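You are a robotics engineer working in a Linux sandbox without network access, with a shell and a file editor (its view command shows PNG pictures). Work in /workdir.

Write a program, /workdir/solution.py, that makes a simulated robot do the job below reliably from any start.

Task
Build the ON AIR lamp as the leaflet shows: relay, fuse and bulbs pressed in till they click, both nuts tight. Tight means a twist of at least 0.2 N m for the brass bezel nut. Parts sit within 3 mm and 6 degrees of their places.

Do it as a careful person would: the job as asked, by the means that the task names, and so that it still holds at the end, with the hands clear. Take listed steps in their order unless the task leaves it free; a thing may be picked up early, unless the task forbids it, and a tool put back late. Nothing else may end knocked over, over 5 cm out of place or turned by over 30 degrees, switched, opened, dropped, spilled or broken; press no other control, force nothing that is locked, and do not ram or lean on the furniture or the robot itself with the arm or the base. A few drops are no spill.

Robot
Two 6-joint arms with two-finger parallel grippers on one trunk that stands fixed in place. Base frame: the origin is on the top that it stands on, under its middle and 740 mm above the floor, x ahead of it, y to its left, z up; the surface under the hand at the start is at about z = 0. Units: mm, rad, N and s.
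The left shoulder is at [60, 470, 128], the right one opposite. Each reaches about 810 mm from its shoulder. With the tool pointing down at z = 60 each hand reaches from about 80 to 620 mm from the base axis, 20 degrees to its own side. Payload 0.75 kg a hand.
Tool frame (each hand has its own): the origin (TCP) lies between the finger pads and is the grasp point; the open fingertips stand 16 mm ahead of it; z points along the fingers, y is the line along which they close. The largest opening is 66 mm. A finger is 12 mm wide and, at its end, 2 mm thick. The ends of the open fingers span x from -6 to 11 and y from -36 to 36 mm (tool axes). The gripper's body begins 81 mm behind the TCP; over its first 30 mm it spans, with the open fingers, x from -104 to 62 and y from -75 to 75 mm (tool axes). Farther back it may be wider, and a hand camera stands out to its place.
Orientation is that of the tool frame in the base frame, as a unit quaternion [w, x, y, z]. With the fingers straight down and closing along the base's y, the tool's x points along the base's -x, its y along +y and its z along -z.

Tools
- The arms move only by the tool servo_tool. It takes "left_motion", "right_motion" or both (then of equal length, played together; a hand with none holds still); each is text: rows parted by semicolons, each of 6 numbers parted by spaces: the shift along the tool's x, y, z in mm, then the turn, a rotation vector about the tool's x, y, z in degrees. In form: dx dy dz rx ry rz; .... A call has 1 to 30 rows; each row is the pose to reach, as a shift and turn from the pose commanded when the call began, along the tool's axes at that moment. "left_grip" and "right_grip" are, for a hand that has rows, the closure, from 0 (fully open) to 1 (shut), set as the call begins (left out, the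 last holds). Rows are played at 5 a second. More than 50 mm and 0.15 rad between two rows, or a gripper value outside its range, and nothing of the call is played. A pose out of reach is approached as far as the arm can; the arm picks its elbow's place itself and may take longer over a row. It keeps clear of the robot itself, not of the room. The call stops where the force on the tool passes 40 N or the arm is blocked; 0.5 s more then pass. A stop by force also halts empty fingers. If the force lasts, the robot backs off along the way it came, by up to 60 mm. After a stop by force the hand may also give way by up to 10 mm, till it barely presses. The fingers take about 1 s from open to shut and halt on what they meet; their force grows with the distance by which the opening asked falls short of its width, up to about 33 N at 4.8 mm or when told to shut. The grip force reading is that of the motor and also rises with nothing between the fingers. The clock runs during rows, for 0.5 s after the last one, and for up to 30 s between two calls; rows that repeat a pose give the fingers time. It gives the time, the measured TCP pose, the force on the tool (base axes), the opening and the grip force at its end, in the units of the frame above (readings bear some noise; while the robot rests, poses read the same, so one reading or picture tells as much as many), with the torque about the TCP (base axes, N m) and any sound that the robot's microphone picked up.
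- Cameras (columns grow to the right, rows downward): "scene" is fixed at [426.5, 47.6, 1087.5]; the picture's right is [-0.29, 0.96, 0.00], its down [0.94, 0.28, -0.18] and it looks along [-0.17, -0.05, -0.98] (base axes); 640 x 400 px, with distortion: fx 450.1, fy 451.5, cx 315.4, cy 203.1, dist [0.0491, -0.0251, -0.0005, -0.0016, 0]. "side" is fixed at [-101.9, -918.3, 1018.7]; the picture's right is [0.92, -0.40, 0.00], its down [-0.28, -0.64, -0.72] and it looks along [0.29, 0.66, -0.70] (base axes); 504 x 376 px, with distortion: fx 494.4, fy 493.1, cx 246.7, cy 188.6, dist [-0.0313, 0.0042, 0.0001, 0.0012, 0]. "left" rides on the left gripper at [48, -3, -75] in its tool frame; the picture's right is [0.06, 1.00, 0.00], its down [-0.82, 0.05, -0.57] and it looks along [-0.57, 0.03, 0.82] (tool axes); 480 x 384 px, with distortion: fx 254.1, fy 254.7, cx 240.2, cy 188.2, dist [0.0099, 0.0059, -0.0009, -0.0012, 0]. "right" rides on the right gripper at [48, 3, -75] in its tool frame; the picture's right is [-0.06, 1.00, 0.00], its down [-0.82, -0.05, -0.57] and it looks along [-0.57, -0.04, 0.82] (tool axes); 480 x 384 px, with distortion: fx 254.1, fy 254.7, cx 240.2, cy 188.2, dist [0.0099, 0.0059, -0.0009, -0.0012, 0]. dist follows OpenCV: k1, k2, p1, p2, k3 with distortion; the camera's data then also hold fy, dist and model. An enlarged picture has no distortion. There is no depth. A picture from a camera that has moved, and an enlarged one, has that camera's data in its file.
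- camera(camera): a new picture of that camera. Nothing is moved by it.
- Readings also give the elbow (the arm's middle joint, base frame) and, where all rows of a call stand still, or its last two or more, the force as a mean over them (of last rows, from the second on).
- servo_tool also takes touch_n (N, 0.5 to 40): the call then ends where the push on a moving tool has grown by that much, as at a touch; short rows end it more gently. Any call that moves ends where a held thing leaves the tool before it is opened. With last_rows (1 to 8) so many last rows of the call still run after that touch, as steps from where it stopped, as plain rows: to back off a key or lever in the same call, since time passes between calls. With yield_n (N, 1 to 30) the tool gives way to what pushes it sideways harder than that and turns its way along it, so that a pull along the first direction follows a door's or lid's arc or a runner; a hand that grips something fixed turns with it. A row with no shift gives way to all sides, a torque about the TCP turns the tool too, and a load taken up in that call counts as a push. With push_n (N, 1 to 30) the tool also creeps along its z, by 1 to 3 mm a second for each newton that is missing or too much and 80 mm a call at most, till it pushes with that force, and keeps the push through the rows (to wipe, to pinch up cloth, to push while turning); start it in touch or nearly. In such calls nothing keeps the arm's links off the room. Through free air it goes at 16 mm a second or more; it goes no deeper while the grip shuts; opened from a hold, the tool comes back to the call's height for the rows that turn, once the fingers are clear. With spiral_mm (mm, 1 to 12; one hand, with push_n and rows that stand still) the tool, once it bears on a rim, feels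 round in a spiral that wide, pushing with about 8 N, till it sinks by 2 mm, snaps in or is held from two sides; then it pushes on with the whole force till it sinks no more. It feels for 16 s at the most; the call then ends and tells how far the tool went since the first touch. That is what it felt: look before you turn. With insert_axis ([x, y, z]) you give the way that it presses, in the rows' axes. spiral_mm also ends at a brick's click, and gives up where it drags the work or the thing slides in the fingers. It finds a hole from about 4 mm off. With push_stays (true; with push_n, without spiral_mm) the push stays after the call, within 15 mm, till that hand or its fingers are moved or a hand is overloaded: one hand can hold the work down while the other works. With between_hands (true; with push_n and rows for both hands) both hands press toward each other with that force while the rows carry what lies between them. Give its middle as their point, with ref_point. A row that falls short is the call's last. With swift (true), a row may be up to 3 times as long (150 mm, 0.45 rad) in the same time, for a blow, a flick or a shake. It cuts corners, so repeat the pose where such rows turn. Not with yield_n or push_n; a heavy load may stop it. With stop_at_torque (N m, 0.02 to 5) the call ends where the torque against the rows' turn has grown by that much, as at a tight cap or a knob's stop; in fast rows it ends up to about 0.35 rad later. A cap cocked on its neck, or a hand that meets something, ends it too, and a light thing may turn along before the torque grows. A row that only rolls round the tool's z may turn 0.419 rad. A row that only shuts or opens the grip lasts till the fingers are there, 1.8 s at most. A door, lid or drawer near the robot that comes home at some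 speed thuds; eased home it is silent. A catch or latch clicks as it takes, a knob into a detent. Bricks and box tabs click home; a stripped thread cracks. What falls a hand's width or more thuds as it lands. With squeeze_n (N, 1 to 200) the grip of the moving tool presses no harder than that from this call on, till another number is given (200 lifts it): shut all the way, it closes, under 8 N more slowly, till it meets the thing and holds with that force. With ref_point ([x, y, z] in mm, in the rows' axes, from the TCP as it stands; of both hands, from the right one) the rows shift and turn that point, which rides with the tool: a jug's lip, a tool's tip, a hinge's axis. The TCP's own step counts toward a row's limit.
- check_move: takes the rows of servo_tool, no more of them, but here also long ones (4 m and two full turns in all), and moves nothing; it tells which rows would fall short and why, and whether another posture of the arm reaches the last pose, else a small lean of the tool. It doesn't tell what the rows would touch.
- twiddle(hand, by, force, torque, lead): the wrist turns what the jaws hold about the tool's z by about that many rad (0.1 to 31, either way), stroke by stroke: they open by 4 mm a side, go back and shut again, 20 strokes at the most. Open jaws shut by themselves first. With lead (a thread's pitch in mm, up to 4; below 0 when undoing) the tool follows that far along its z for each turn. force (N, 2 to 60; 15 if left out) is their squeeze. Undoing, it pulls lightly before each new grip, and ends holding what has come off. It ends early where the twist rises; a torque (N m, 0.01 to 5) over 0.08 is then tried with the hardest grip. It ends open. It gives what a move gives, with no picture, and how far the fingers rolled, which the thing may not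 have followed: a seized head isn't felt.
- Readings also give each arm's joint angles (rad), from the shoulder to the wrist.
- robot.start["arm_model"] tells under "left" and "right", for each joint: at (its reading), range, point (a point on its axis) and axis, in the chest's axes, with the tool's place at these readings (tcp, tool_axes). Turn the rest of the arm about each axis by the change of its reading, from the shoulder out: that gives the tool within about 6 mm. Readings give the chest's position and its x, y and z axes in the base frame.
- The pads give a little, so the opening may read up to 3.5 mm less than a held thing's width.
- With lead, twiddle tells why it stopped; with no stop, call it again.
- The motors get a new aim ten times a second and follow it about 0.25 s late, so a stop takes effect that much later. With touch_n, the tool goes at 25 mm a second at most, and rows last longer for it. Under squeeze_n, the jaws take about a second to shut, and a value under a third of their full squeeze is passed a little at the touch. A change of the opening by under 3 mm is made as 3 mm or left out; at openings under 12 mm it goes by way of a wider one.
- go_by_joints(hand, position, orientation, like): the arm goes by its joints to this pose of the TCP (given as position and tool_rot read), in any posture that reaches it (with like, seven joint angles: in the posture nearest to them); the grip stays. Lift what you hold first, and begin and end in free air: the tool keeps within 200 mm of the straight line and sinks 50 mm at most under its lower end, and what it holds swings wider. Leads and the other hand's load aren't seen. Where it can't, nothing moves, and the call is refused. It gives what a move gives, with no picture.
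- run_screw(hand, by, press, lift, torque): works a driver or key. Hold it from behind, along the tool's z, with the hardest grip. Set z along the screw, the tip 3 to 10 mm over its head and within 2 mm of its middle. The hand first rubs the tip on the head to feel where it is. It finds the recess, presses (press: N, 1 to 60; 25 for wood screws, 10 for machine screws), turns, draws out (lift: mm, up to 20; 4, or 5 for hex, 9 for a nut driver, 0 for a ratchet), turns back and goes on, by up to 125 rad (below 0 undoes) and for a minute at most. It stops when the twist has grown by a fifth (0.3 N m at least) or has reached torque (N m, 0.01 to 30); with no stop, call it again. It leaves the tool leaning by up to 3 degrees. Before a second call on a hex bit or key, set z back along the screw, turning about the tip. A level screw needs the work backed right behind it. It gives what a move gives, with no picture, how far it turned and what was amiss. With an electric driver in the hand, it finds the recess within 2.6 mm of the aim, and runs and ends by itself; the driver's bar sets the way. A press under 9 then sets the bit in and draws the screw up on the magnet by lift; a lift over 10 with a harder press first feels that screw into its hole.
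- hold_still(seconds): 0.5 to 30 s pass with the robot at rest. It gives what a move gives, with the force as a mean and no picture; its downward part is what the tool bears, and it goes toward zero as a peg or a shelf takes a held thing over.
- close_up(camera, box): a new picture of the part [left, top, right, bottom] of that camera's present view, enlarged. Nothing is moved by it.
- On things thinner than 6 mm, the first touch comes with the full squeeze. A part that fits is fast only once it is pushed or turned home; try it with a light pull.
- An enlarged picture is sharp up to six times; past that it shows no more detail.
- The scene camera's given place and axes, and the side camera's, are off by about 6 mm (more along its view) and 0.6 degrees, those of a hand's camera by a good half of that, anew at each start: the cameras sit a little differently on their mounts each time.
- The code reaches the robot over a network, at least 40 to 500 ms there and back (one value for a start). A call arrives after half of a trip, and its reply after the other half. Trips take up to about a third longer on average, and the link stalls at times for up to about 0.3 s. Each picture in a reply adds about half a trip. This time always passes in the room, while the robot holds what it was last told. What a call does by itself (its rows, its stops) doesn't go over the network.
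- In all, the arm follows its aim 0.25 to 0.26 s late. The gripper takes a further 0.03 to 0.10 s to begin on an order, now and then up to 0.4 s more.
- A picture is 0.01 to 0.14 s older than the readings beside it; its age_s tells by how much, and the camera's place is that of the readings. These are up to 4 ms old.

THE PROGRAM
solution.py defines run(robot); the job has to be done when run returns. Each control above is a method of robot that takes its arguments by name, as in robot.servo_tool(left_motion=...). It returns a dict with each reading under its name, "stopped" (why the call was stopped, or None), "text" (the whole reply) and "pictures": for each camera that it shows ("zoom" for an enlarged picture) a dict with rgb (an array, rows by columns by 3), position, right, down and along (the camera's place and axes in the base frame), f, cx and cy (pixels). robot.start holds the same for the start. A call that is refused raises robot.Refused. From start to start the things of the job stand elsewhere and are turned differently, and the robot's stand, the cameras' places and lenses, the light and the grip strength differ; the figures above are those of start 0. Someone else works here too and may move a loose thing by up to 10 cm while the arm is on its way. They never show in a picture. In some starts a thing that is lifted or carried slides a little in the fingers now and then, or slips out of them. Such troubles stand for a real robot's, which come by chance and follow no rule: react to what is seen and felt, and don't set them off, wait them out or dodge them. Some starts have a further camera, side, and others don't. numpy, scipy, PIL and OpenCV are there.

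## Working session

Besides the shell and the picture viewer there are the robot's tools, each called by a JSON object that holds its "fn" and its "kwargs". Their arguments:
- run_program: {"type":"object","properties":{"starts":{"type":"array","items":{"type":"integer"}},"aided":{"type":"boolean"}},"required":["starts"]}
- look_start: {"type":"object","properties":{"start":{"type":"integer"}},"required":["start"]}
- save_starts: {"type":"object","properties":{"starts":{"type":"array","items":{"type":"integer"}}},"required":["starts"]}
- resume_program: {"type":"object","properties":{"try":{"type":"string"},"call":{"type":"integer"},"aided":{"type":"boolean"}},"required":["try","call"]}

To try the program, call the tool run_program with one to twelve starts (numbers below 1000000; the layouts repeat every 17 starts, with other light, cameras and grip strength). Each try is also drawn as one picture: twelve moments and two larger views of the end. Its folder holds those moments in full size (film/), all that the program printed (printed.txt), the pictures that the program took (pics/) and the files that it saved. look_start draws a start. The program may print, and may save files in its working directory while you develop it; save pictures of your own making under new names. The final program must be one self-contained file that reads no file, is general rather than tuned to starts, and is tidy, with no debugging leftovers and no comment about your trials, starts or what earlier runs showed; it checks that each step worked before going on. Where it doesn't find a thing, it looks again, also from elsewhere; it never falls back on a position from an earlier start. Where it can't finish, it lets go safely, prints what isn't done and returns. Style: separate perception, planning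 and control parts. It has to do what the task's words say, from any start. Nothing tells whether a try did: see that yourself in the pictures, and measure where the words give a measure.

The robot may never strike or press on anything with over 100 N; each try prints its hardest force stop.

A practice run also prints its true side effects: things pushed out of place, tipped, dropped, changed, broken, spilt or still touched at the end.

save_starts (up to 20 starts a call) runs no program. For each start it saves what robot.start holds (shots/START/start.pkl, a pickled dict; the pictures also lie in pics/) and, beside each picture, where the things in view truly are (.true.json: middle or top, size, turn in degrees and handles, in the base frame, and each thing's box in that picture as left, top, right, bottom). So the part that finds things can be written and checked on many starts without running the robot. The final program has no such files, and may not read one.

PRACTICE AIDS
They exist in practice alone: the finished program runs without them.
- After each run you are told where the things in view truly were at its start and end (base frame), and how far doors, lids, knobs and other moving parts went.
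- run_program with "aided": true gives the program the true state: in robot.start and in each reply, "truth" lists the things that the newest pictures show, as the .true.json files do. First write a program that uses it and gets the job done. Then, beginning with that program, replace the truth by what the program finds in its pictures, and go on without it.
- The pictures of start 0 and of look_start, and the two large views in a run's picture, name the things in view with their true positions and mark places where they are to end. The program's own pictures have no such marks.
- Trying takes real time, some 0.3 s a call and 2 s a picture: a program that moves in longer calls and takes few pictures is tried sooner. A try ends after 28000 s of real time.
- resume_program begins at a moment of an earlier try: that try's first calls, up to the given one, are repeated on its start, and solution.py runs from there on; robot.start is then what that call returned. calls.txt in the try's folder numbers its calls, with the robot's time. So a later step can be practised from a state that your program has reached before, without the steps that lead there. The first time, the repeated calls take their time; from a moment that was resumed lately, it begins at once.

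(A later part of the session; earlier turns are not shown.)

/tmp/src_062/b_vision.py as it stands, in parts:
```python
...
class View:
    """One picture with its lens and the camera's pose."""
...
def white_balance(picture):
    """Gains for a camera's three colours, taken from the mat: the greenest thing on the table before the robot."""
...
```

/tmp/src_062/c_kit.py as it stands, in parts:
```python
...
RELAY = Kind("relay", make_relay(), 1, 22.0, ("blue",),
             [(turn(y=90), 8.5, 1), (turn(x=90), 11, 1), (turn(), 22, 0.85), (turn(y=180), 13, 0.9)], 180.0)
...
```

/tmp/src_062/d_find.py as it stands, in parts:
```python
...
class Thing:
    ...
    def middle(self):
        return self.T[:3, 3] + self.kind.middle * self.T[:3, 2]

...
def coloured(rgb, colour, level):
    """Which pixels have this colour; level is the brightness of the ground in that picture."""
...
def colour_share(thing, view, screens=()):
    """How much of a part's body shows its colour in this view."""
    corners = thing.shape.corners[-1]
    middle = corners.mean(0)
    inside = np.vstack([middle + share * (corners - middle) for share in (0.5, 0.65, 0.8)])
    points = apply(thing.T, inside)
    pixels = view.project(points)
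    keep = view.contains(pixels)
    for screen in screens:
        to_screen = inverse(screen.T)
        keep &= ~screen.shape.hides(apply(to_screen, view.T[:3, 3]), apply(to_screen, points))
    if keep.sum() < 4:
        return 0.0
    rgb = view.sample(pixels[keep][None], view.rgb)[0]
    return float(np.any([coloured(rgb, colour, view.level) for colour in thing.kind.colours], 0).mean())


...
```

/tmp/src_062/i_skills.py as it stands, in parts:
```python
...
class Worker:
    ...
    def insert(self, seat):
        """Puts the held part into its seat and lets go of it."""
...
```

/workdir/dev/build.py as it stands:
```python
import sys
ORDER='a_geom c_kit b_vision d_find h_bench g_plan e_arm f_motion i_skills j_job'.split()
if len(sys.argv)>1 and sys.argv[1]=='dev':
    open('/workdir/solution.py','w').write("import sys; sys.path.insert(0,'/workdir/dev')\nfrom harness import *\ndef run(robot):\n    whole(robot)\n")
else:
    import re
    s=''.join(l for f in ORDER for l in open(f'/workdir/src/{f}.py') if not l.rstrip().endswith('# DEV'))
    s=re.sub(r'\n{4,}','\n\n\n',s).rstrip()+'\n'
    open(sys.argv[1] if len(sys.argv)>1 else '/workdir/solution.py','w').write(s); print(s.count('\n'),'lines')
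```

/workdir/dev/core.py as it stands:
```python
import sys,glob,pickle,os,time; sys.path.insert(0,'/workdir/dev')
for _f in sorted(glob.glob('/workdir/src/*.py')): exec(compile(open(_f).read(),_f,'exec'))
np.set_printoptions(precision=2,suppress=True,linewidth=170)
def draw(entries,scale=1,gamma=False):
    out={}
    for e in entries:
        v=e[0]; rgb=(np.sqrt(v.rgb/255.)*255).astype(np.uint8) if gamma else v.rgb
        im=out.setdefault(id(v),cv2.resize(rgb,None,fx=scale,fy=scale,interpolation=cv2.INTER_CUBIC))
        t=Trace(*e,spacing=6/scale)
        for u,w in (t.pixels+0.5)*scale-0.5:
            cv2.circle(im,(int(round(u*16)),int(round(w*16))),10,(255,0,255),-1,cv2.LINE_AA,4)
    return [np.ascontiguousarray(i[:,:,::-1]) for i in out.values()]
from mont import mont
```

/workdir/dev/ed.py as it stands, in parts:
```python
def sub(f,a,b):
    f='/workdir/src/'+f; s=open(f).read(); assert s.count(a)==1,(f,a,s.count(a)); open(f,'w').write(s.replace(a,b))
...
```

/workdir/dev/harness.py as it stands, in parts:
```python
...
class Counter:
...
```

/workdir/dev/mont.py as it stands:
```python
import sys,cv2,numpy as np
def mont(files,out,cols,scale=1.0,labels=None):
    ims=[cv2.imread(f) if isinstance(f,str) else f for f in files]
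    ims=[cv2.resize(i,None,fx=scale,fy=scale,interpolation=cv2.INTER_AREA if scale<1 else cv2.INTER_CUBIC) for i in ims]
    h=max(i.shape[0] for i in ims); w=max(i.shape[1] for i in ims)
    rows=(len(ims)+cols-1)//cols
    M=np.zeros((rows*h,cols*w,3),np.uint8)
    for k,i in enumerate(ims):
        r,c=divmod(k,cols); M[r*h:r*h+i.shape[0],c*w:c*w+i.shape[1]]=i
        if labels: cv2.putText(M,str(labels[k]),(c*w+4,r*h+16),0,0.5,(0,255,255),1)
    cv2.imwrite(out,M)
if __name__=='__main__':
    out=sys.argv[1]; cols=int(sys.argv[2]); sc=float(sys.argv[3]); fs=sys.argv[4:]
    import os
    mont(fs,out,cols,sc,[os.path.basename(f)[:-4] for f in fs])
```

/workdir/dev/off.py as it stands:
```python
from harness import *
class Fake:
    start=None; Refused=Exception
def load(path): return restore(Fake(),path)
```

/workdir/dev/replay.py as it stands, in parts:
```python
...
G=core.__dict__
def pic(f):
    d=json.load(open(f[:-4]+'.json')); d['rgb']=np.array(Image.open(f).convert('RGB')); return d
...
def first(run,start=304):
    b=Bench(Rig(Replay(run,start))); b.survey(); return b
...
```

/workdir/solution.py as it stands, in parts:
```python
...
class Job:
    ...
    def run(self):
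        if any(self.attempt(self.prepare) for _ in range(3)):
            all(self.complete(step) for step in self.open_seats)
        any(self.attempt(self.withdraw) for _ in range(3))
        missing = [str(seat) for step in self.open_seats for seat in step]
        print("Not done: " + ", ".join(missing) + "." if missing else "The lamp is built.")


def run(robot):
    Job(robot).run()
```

```bash
cd /workdir; P=runs/062_start334/pics; ls $P | grep -v json | sort -n | sed -n 25,70p | tr '\n' ' '; python dev/mont.py /tmp/m334.png 4 0.8 $P/088_left.png $P/093_left.png $P/106_left.png $P/110_left.png $P/115_left.png $P/179_left.png $P/183_left.png $P/188_left.png $P/199_left.png $P/203_left.png $P/208_left.png $(ls $P/2[1-4]*_left.png | sed -n 3p); grep -n "def judge" -A22 src/d_find.py; grep -n "def measure_loose" -A32 src/d_find.py
```

```text
088_left.png 093_left.png 099_scene.png 100_zoom.png 101_zoom.png 102_zoom.png 106_left.png 110_left.png 115_left.png 121_scene.png 122_zoom.png 123_zoom.png 124_zoom.png 127_right.png 132_right.png 137_right.png 146_right.png 151_right.png 173_right.png 179_left.png 183_left.png 188_left.png 193_scene.png 194_zoom.png 195_zoom.png 196_zoom.png 199_left.png 203_left.png 208_left.png 213_scene.png 214_zoom.png 215_zoom.png 216_zoom.png 219_left.png 223_left.png 227_left.png 234_left.png 237_left.png 247_left.png 251_left.png 256_left.png 264_left.png 268_left.png 284_left.png 288_left.png 292_left.png 260:def judge(thing, fit, view, screens):
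261-    """How well a fitted part agrees with a view, from 0 to 1."""
262-    if any(other.shape.clearance(apply(inverse(other.T), [thing.middle]))[0] < 2 for other in screens):
263-        return 0.0
264-    share = colour_share(thing, view, view.screens + screens) if thing.kind.colours else 1.0
265-    return fit.support * min(share / (0.35 if thing.kind is LENS else 0.75), 1) * fit.count / (fit.count + 8)
266-
267-
268-def recognise(kind, point, view, others):
269-    """The part of this kind that best explains a coloured spot, and a score from 0 to 1."""
270-    screens, ray = near(others, point), view.project(point)
271-    scale = view.focal[0] / np.linalg.norm(point - view.T[:3, 3])
272-    maps, best = view.edge_maps(min(0.9 * scale, 2.5)), (None, 0.0)
273-    for turns, height, odds in rest_poses(kind, point, screens):
274-        middle, options = view.on_level(ray, height)[0], []
275-        for T in turns:
276-            thing = Thing(kind, shift(*middle) @ T @ shift(z=-kind.middle))
277-            trace = Trace(*entries(view, view.T, [thing], view.screens)[0], spacing=max(2.5, scale))
278-            if len(trace) > 10:
279-                slide, score = best_slide([trace], maps, (9 if kind is LENS else 6) * scale, 1 + (scale > 2))
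280-                options.append((score, thing.at(shift(*(view.on_level(ray + slide, height)[0] - middle)) @ thing.T)))
281-        peaks = [option for k, option in enumerate(options)
282-                 if option[0] >= max(options[k - 1][0], options[(k + 1) % len(options)][0])]
366:def measure_loose(part, views, screens):
367-    """A loose part as close views show it, and a score from 0 to 1."""
368-    spread = 10.0 if part.kind in PARTS else 2.0
369-    starts = [fit_thing(part, [view], screens, (4.0, 4.0, 0.7 * spread), slide=True)[0] for view in views]
370-    if part.kind in PARTS:
371-        starts += [recognise(part.kind, part.middle, view, screens)[0] for view in views]
372-    options = []
373-    for start in [part] + [start for start in starts if start and start.letter == part.letter]:
374-        for doubt in ((3.0, 3.0, spread), (1.5, 1.5, 0.6 * spread)):
375-            start, fit = fit_thing(start, views, screens, doubt)
376-        options.append((start, np.mean([judge(start, fit, view, screens) for view in views])))
377-    return max(options, key=lambda option: option[1])
378-
379-
380-def measure_held(part, tool, view, touched):
381-    """A held part as the hand's camera shows it, and a score.
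382-
383-    It may have slid between the pads; if it has touched anything, it may also have been pushed back or swung round.
384-    """
385-    found, fit = fit_thing(part, [view], [], (0.6, 0.6, 0.6, 0.7, 1.5, 0.7), axes=tool[:3, :3])
386-    best, pads = (found, fit.support), tool @ shift(PAD_MIDDLE, 0, 10)
387-    shoves, play = ([(0, 7), (20, 0), (-20, 0), (40, 0), (-40, 0)], 12.0) if touched else ([], 2.0)
388-    for swing, back in [(0, 0)] + shoves if fit.support < 0.72 else ():
389-        start = part.at(pads @ turn(y=swing) @ inverse(pads) @ part.T @ shift(z=back))
390-        start = fit_thing(start, [view], [], (4.0, 1.0, 4.0, 1.5, play, 1.5), True, tool[:3, :3])[0]
391-        found, fit = fit_thing(start, [view], [], (1.0, 0.6, 1.0, 1.0, min(play, 3.0), 1.0), axes=tool[:3, :3])
392-        gripped = part.shape.clearance(apply(inverse(found.T) @ tool, [(PAD_MIDDLE, 0, z) for z in (0, 8, 15)])).min()
393-        score = fit.support * fit.count / (fit.count + 4) - 0.2 - 0.002 * abs(swing) - 0.005 * back
394-        if score > best[1] and gripped < 3:
395-            best = (found, score)
396-    return best
397-
398-
```

View /tmp/m334.png

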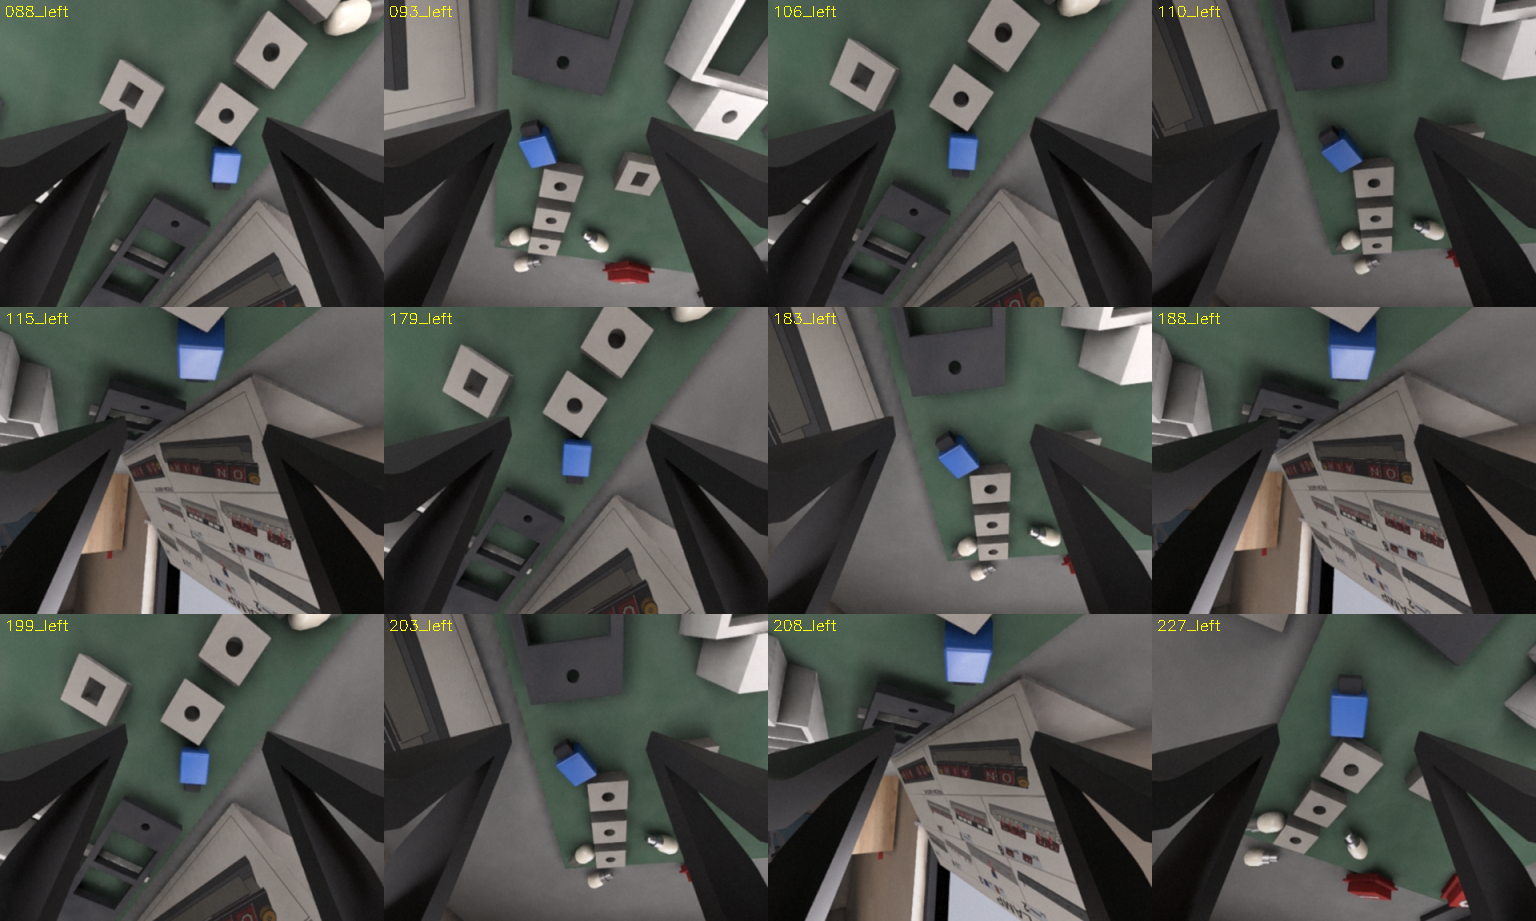

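```bash
cd /workdir/dev; cat > t334.py <<'E'
from replay import *
P='/workdir/runs/062_start334/pics/'
g=white_balance(pic(P+'000_left.png')); print(g)
for n,(u,v) in (('115',(250,75)),('188',(250,68)),('208',(250,64))):
    p=dict(pic(P+n+'_left.png'),gains=g); V=View(p); px=V.rgb[v-12:v+12,u-20:u+20].reshape(-1,3)
    print(n,np.median(px,0),coloured(px,'blue',V.level).mean(),V.level)
E
python t334.py; grep -n "def white_balance" -A16 ../src/*.py | cut -d- -f3- ; grep -n '"blue"' ../src/*.py
```

```text
[1.   1.   0.99]
115 [164. 177. 218.] 0.0 83.0
188 [164. 178. 217.] 0.0 82.0
208 [168. 182. 223.] 0.0 84.0
../src/b_vision.py:74:def white_balance(picture):
    """Gains for a camera's three colours, taken from the mat: the greenest thing on the table before the robot."""
    view = View(picture)
    pixels = view.project(np.array([(x, y, MAT_TOP) for x in range(150, 551, 8) for y in range(-450, 451, 8)]))
    pixels = pixels[view.contains(pixels)]
    if len(pixels) < 100:
        return np.ones(3)
    logs = np.log(view.sample(pixels[None], cv2.blur(view.rgb, (5, 5)))[0] + 3.0)
    tints = (logs - logs[:, 1:2])[logs[:, 1] >= np.quantile(logs[:, 1], 0.3)]
    return MAT_COLOUR / np.exp(np.median(tints[tints.sum(1) <= np.quantile(tints.sum(1), 0.25)], 0))


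class Trace:
    """Points along the edges of a shape that one view should show."""

    def __init__(self, view, shape, relative, screens=(), spacing=4.0):
        """relative is the shape's pose in the camera's frame; screens are (shape, pose) pairs in that frame."""
../src/c_kit.py:132:RELAY = Kind("relay", make_relay(), 1, 22.0, ("blue",),
../src/d_find.py:158:            "blue": lambda: (b > 1.6 * r) & (b > 1.3 * g),
```

```bash
cd /workdir/dev; cat > /tmp/e4.py <<'E'
import sys; sys.path.insert(0,'/workdir/dev')
from ed import *
sub('d_find.py','''            "blue": lambda: (b > 1.6 * r) & (b > 1.3 * g),
''','''            "blue": lambda: (b > 1.6 * r) & (b > 1.3 * g),
            "pale blue": lambda: (b > 170) & (b > 1.22 * r) & (b > 1.13 * g),
''')
sub('d_find.py','''    return float(np.any([coloured(rgb, colour, view.level) for colour in thing.kind.colours], 0).mean())
''','''    glare = ("pale blue",) if thing.kind is RELAY else ()
    return float(np.any([coloured(rgb, colour, view.level) for colour in thing.kind.colours + glare], 0).mean())
''')
E
python /tmp/e4.py; sed -i "s/coloured(px,'blue',V.level)/coloured(px,'pale blue',V.level)/" t334.py; python t334.py; head -30 regress.py
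cat > t062.py <<'E'
from replay import *
import multiprocessing as mp, collections
G['find_parts']=core_find
def one(s):
    b=first(f'062_start{s}'); c=collections.Counter(t.kind.name for t in b.things[4:])
    return s,dict(c),[t.middle[:2].round().tolist() for t in b.things if t.kind is RELAY]
if __name__=='__main__':
    with mp.Pool(2) as p:
        for r in p.map(one,range(325,337),1): print(r)
E
time OMP_NUM_THREADS=1 OPENBLAS_NUM_THREADS=1 python t062.py
```

```text
[1.   1.   0.99]
115 [164. 177. 218.] 1.0 83.0
188 [164. 178. 217.] 1.0 82.0
208 [168. 182. 223.] 1.0 84.0
from replay import *
exec(open('/workdir/dev/old_find.txt').read(),G)
G['find_parts']=lambda plan,*a,**k:(KEEP.update(plan=plan),[])[1]
k,n=int(sys.argv[1]),int(sys.argv[2]); seen={}
for d in sorted(glob.glob('/workdir/runs/0[2-5]*'),reverse=True):
    if glob.glob(d+'/pics/007_scene.png'): seen.setdefault(int(d.split('start')[1]),os.path.basename(d))
for s,run in list(seen.items())[k::n]:
    try: b=first(run)
    except Exception as e: print(run,'skip',repr(e)[:60]); continue
    memo={}; rec=G['recognise']
    def cached(kind,point,view,others):
        key=(kind.name,tuple(point),tuple(sorted(tuple(t.middle.round(3)) for t in near(others,point))))
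        if key not in memo: memo[key]=rec(kind,point,view,others)
        return memo[key]
    G['recognise']=cached
    old=G['old_find_parts'](KEEP['plan'],b.things,b.unlikely); new=core_find(KEEP['plan'],b.things,b.unlikely); G['recognise']=rec
    def only(A,B): return [f"{t}{t.middle[:2].round()}{t.score:.2f}" for t in A if not any(str(t)==str(u) and np.linalg.norm(t.middle-u.middle)<4 for u in B)]
    print(run,len(old),len(new),'old only',only(old,new),'new only',only(new,old),flush=True)
(325, {'lens': 5, 'nut': 2, 'bulb': 5, 'fuse': 1, 'relay': 1}, [[214.0, 284.0]])
(326, {'lens': 5, 'nut': 2, 'fuse': 1, 'bulb': 5, 'relay': 1}, [[88.0, 371.0]])
(327, {'lens': 5, 'nut': 2, 'relay': 1, 'fuse': 1, 'bulb': 5}, [[161.0, 231.0]])
(328, {'lens': 5, 'nut': 2, 'relay': 1, 'bulb': 5, 'fuse': 1}, [[74.0, 422.0]])
(329, {'lens': 5, 'nut': 2, 'relay': 1, 'bulb': 5, 'fuse': 1}, [[116.0, 268.0]])
(330, {'lens': 5, 'relay': 1, 'nut': 2, 'bulb': 5, 'fuse': 1}, [[79.0, 229.0]])
(331, {'lens': 5, 'relay': 1, 'nut': 2, 'bulb': 5, 'fuse': 1}, [[255.0, 358.0]])
(332, {'lens': 4, 'nut': 2, 'relay': 1, 'bulb': 5, 'fuse': 1}, [[103.0, 265.0]])
(333, {'lens': 5, 'bulb': 5, 'nut': 2, 'relay': 1, 'fuse': 1}, [[47.0, 443.0]])
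(334, {'lens': 5, 'relay': 1, 'nut': 2, 'bulb': 5, 'fuse': 1}, [[179.0, 223.0]])
(335, {'lens': 5, 'nut': 2, 'relay': 1, 'bulb': 5, 'fuse': 1}, [[219.0, 199.0]])
(336, {'lens': 5, 'relay': 1, 'nut': 2, 'bulb': 5, 'fuse': 1}, [[171.0, 441.0]])
real	0m56.235s
user	1m46.424s
sys	0m1.430s
```

```bash
cd /workdir; python dev/build.py; python dev/lint.py; cp solution.py /tmp/sol_066.py; rm -rf /tmp/src_066; cp -r src /tmp/src_066; diff /tmp/sol_062.py solution.py; for s in 326 329 330; do echo $s; ls runs/062_start$s/pics | grep scene.png | sort -n | tr '\n' ' '; echo; done
python - <<'E'
import glob,os,subprocess
fs=[]
for s,which in ((326,[2,3,4]),(329,[2]),(330,[2])):
    P=f'/workdir/runs/062_start{s}/pics/'; al=sorted(glob.glob(P+'*.png'),key=lambda f:int(os.path.basename(f).split('_')[0]))
    sc=[i for i,f in enumerate(al) if 'scene' in f]
    for w in which:
        if w<len(sc): i=sc[w]; fs+=al[i-3:i+1]
subprocess.run(['python','/workdir/dev/mont.py','/tmp/m326.png','4','0.7']+fs)
E
```

```text
2777 lines
unused top []
attrs never read set()
731a732
>             "pale blue": lambda: (b > 170) & (b > 1.22 * r) & (b > 1.13 * g),
765c766,767
<     return float(np.any([coloured(rgb, colour, view.level) for colour in thing.kind.colours], 0).mean())
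---
>     glare = ("pale blue",) if thing.kind is RELAY else ()
>     return float(np.any([coloured(rgb, colour, view.level) for colour in thing.kind.colours + glare], 0).mean())
1619c1621
< def rescue_holds(length, *plugs):
---
> def rescue_holds(length, spins, *plugs):
1621c1623
<     for spin, side in itertools.product((0, 90), (90, -90)):
---
>     for spin, side in itertools.product(spins, (90, -90)):
1630,1631c1632,1633
< HOLDS = {BULB: [*side_holds(18.1, [0], 0, 21, 31, 10, (24, 26.5, 29), PIN_LEANS), *rescue_holds(38.7, 9.2)],
<          FUSE: [*side_holds(14.1, [0], 0, 9.5, 27.5, 10.5, (17, 20, 23), PIN_LEANS), *rescue_holds(28.8, 8.5)],
---
> HOLDS = {BULB: [*side_holds(18.1, [0], 0, 21, 31, 10, (24, 26.5, 29), PIN_LEANS), *rescue_holds(38.7, [0], 9.2)],
>          FUSE: [*side_holds(14.1, [0], 0, 9.5, 27.5, 10.5, (17, 20, 23), PIN_LEANS), *rescue_holds(28.8, [0], 8.5)],
1633c1635,1636
<                  *side_holds(16.6, [90], 10.5, 9.5, 34.5, 11, (22, 26), PIN_LEANS), *rescue_holds(34.8, 9.4, 13.8)],
---
>                  *side_holds(16.6, [90], 10.5, 9.5, 34.5, 11, (22, 26), PIN_LEANS),
>                  *rescue_holds(34.8, range(0, 180, 30), 9.4, 13.8)],
326
000_scene.png 007_scene.png 361_scene.png 767_scene.png 958_scene.png 
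329
000_scene.png 007_scene.png 833_scene.png 
330
000_scene.png 007_scene.png 739_scene.png 
```

View /tmp/m326.png

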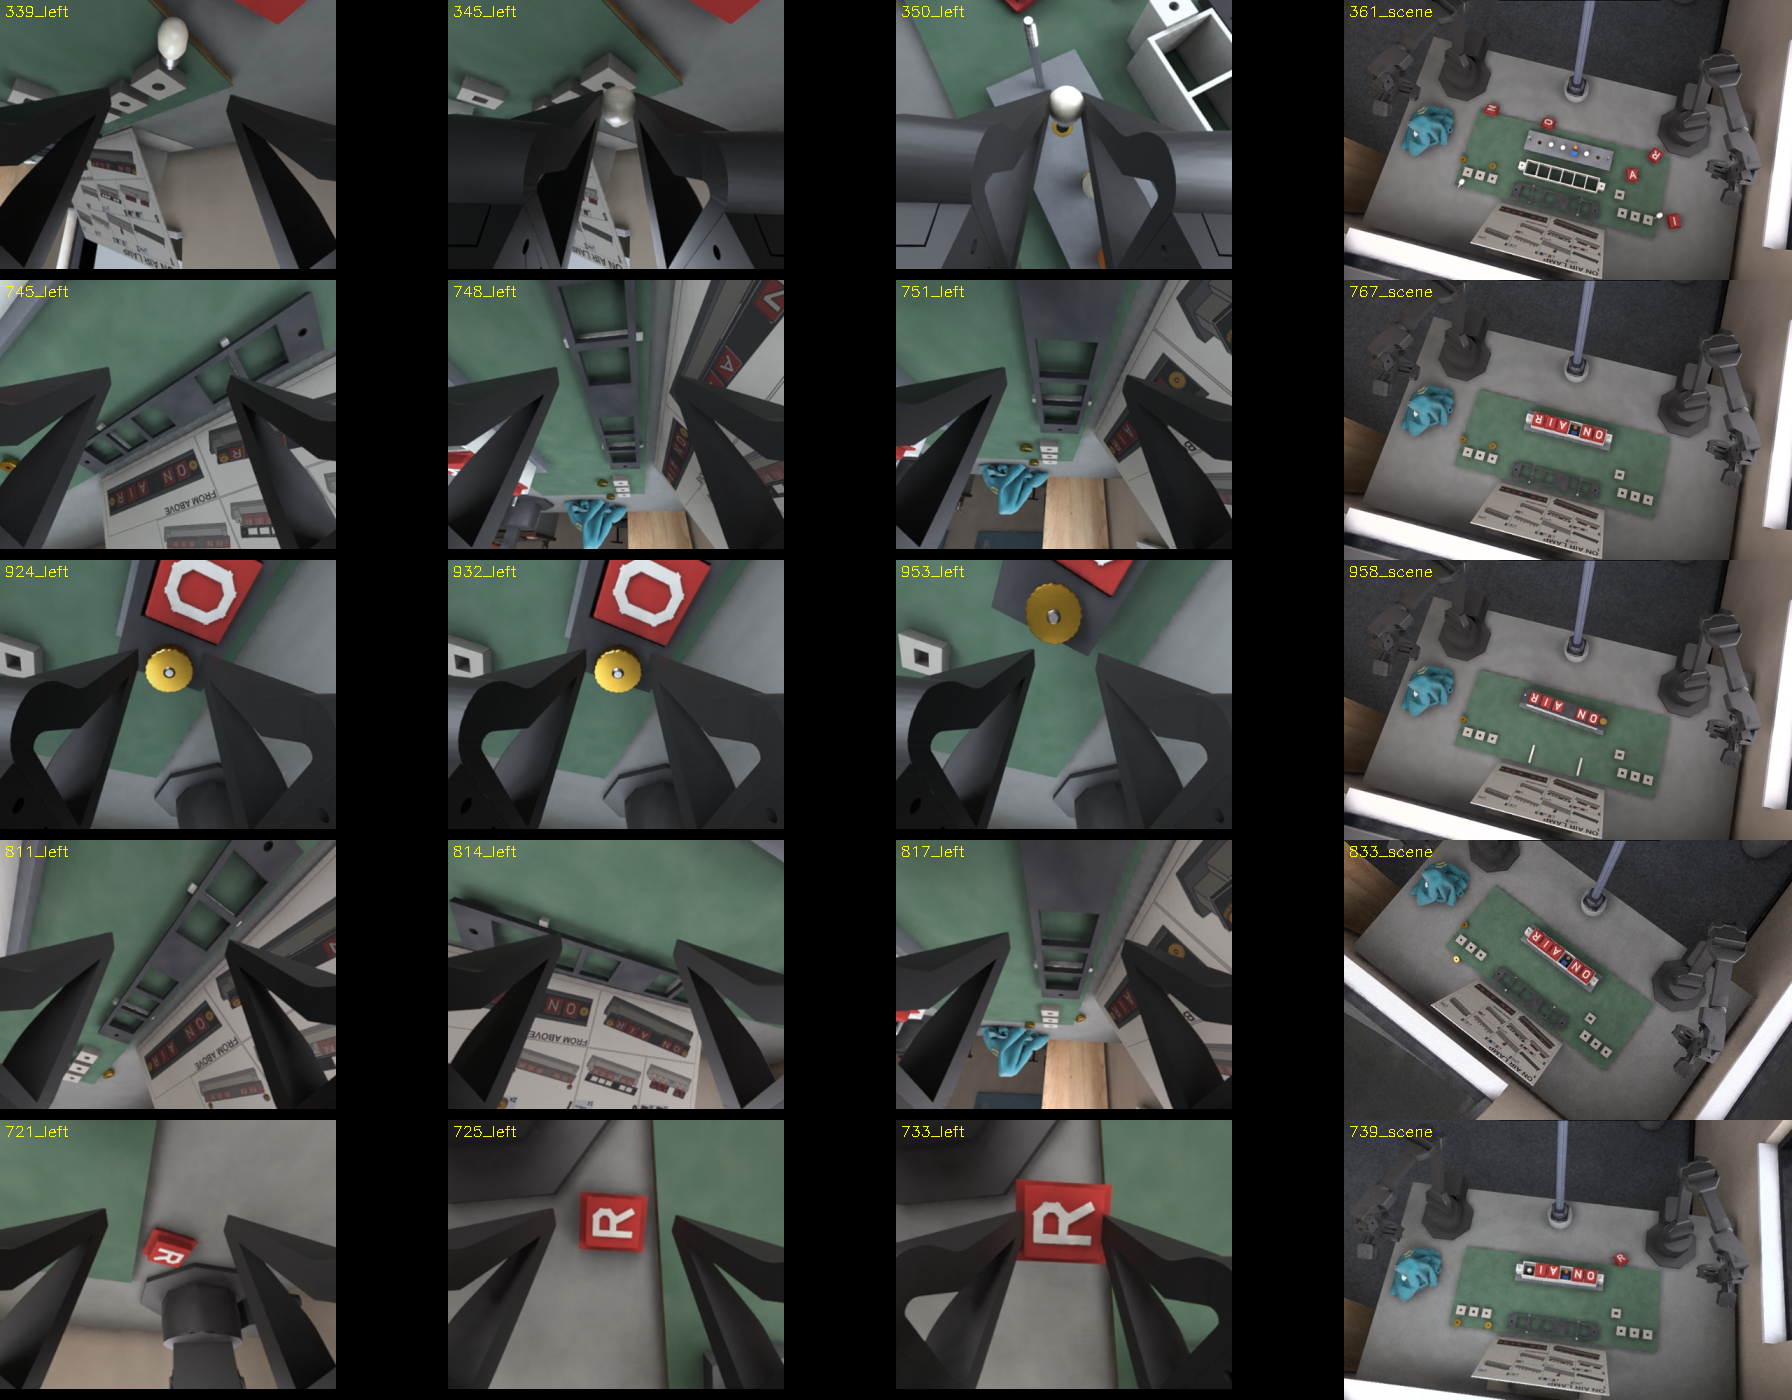

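```bash
cd /workdir; ls runs/062_start326/pics | grep png | sort -n | awk -F_ '$1>850 && $1<1060' | tr '\n' ' '; echo; awk 'NR>=800 && NR<=925 {printf "%s:%.1f:%s ", $1,$2-p,substr($4,1,4)} {p=$2}' runs/062_start326/calls.txt; echo; python - <<'E'
import json,numpy as np,glob,os
P='/workdir/runs/062_start326/pics/'
for f in sorted(glob.glob(P+'*_left.json'),key=lambda f:int(os.path.basename(f).split('_')[0])):
    n=int(os.path.basename(f).split('_')[0])
    if 850<n<1010: d=json.load(open(f)); print(n,np.round(d['position'],1),np.round(d['along'],3))
E
```

```text
855_right.png 862_right.png 870_left.png 874_left.png 886_left.png 897_left.png 906_left.png 914_left.png 924_left.png 932_left.png 953_left.png 958_scene.png 959_zoom.png 960_zoom.png 961_zoom.png 962_zoom.png 963_zoom.png 964_zoom.png 968_left.png 973_left.png 977_left.png 994_left.png 998_right.png 1002_right.png 1006_right.png 1012_right.png 1016_right.png 1027_right.png 1034_right.png 1037_right.png 1042_right.png 1048_right.png 1056_right.png 
800:1.1:serv 801:1.4:serv 802:1.8:serv 803:1.9:serv 804:1.6:serv 805:1.1:hold 806:0.1:came 807:7.3:serv 808:3.2:serv 809:4.9:serv 810:1.6:serv 811:2.6:serv 812:1.1:hold 813:0.1:came 814:1.3:serv 815:1.6:serv 816:1.2:hold 817:0.1:came 818:1.0:serv 819:0.8:serv 820:0.8:serv 821:0.8:serv 822:1.0:serv 823:1.4:serv 824:5.9:serv 825:1.0:serv 826:1.4:serv 827:4.0:serv 828:1.1:hold 829:0.1:came 830:0.9:serv 831:0.9:serv 832:0.8:serv 833:1.0:serv 834:1.6:serv 835:5.9:serv 836:1.0:serv 837:1.4:serv 838:4.0:serv 839:1.1:hold 840:0.1:came 841:1.0:serv 842:1.0:serv 843:1.4:serv 844:5.8:serv 845:1.1:serv 846:1.4:serv 847:4.0:serv 848:1.1:hold 849:0.1:came 850:1.1:serv 851:1.5:serv 852:5.8:serv 853:1.0:serv 854:1.4:serv 855:4.0:serv 856:1.1:hold 857:0.1:came 858:0.9:serv 859:1.0:serv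 860:1.6:serv 861:6.0:serv 862:1.0:serv 863:1.4:serv 864:4.0:serv 865:1.1:hold 866:0.1:came 867:1.2:serv 868:1.4:serv 869:5.8:serv 870:1.0:serv 871:1.4:serv 872:4.0:serv 873:1.1:hold 874:0.1:came 875:0.9:serv 876:0.9:serv 877:0.8:serv 878:1.0:serv 879:1.4:serv 880:4.5:serv 881:0.8:go_b 882:1.4:serv 883:1.2:serv 884:1.2:serv 885:1.2:serv 886:1.2:serv 887:1.2:serv 888:1.2:serv 889:1.2:serv 890:1.4:serv 891:1.0:serv 892:1.6:serv 893:3.4:serv 894:1.1:hold 895:0.1:came 896:1.3:hold 897:1.4:serv 898:1.8:serv 899:5.7:serv 900:0.1:came 901:0.2:clos 902:0.1:clos 903:0.2:clos 904:0.2:clos 905:0.2:clos 906:0.1:clos 907:10.9:serv 908:1.4:serv 909:1.1:hold 910:0.1:came 911:2.8:serv 912:1.6:serv 913:2.9:serv 914:1.1:hold 915:0.1:came 916:1.4:serv 917:1.6:serv 918:1.1:hold 919:0.1:came 920:0.9:serv 921:1.0:serv 922:1.5:serv 923:1.4:serv 924:0.8:go_b 925:1.4:serv 
870 [280.9 144.9 200.9] [-0.202  0.551 -0.81 ]
874 [279.6 146.4 170.8] [-0.203  0.553 -0.808]
886 [280.2 146.4 170.9] [-0.213  0.549 -0.808]
897 [281.2 146.4 171. ] [-0.219  0.545 -0.809]
906 [280.7 147.3 171.1] [-0.227  0.549 -0.805]
914 [281.  147.1 171.1] [-0.231  0.546 -0.805]
924 [280.  146.5 170.7] [-0.22   0.555 -0.802]
932 [280.2 146.2 170.9] [-0.217  0.553 -0.804]
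953 [287.8 151.4 172.9] [-0.217  0.549 -0.807]
968 [242.7 298.3 188. ] [ 0.181 -0.727 -0.663]
973 [303.6 127.3 200.3] [-0.215  0.55  -0.807]
977 [303.7 128.1 171.5] [-0.212  0.547 -0.81 ]
994 [189.7  85.4 187.4] [ 0.575  0.54  -0.615]
```

```bash
cd /workdir; cmp solution.py /tmp/sol_066.py && echo same; grep -c -E "DEV|dev_|open\(|pickle|truth" solution.py; awk 'length>120' solution.py | wc -l; python -c "import solution"
```

```text
same
0
0
```

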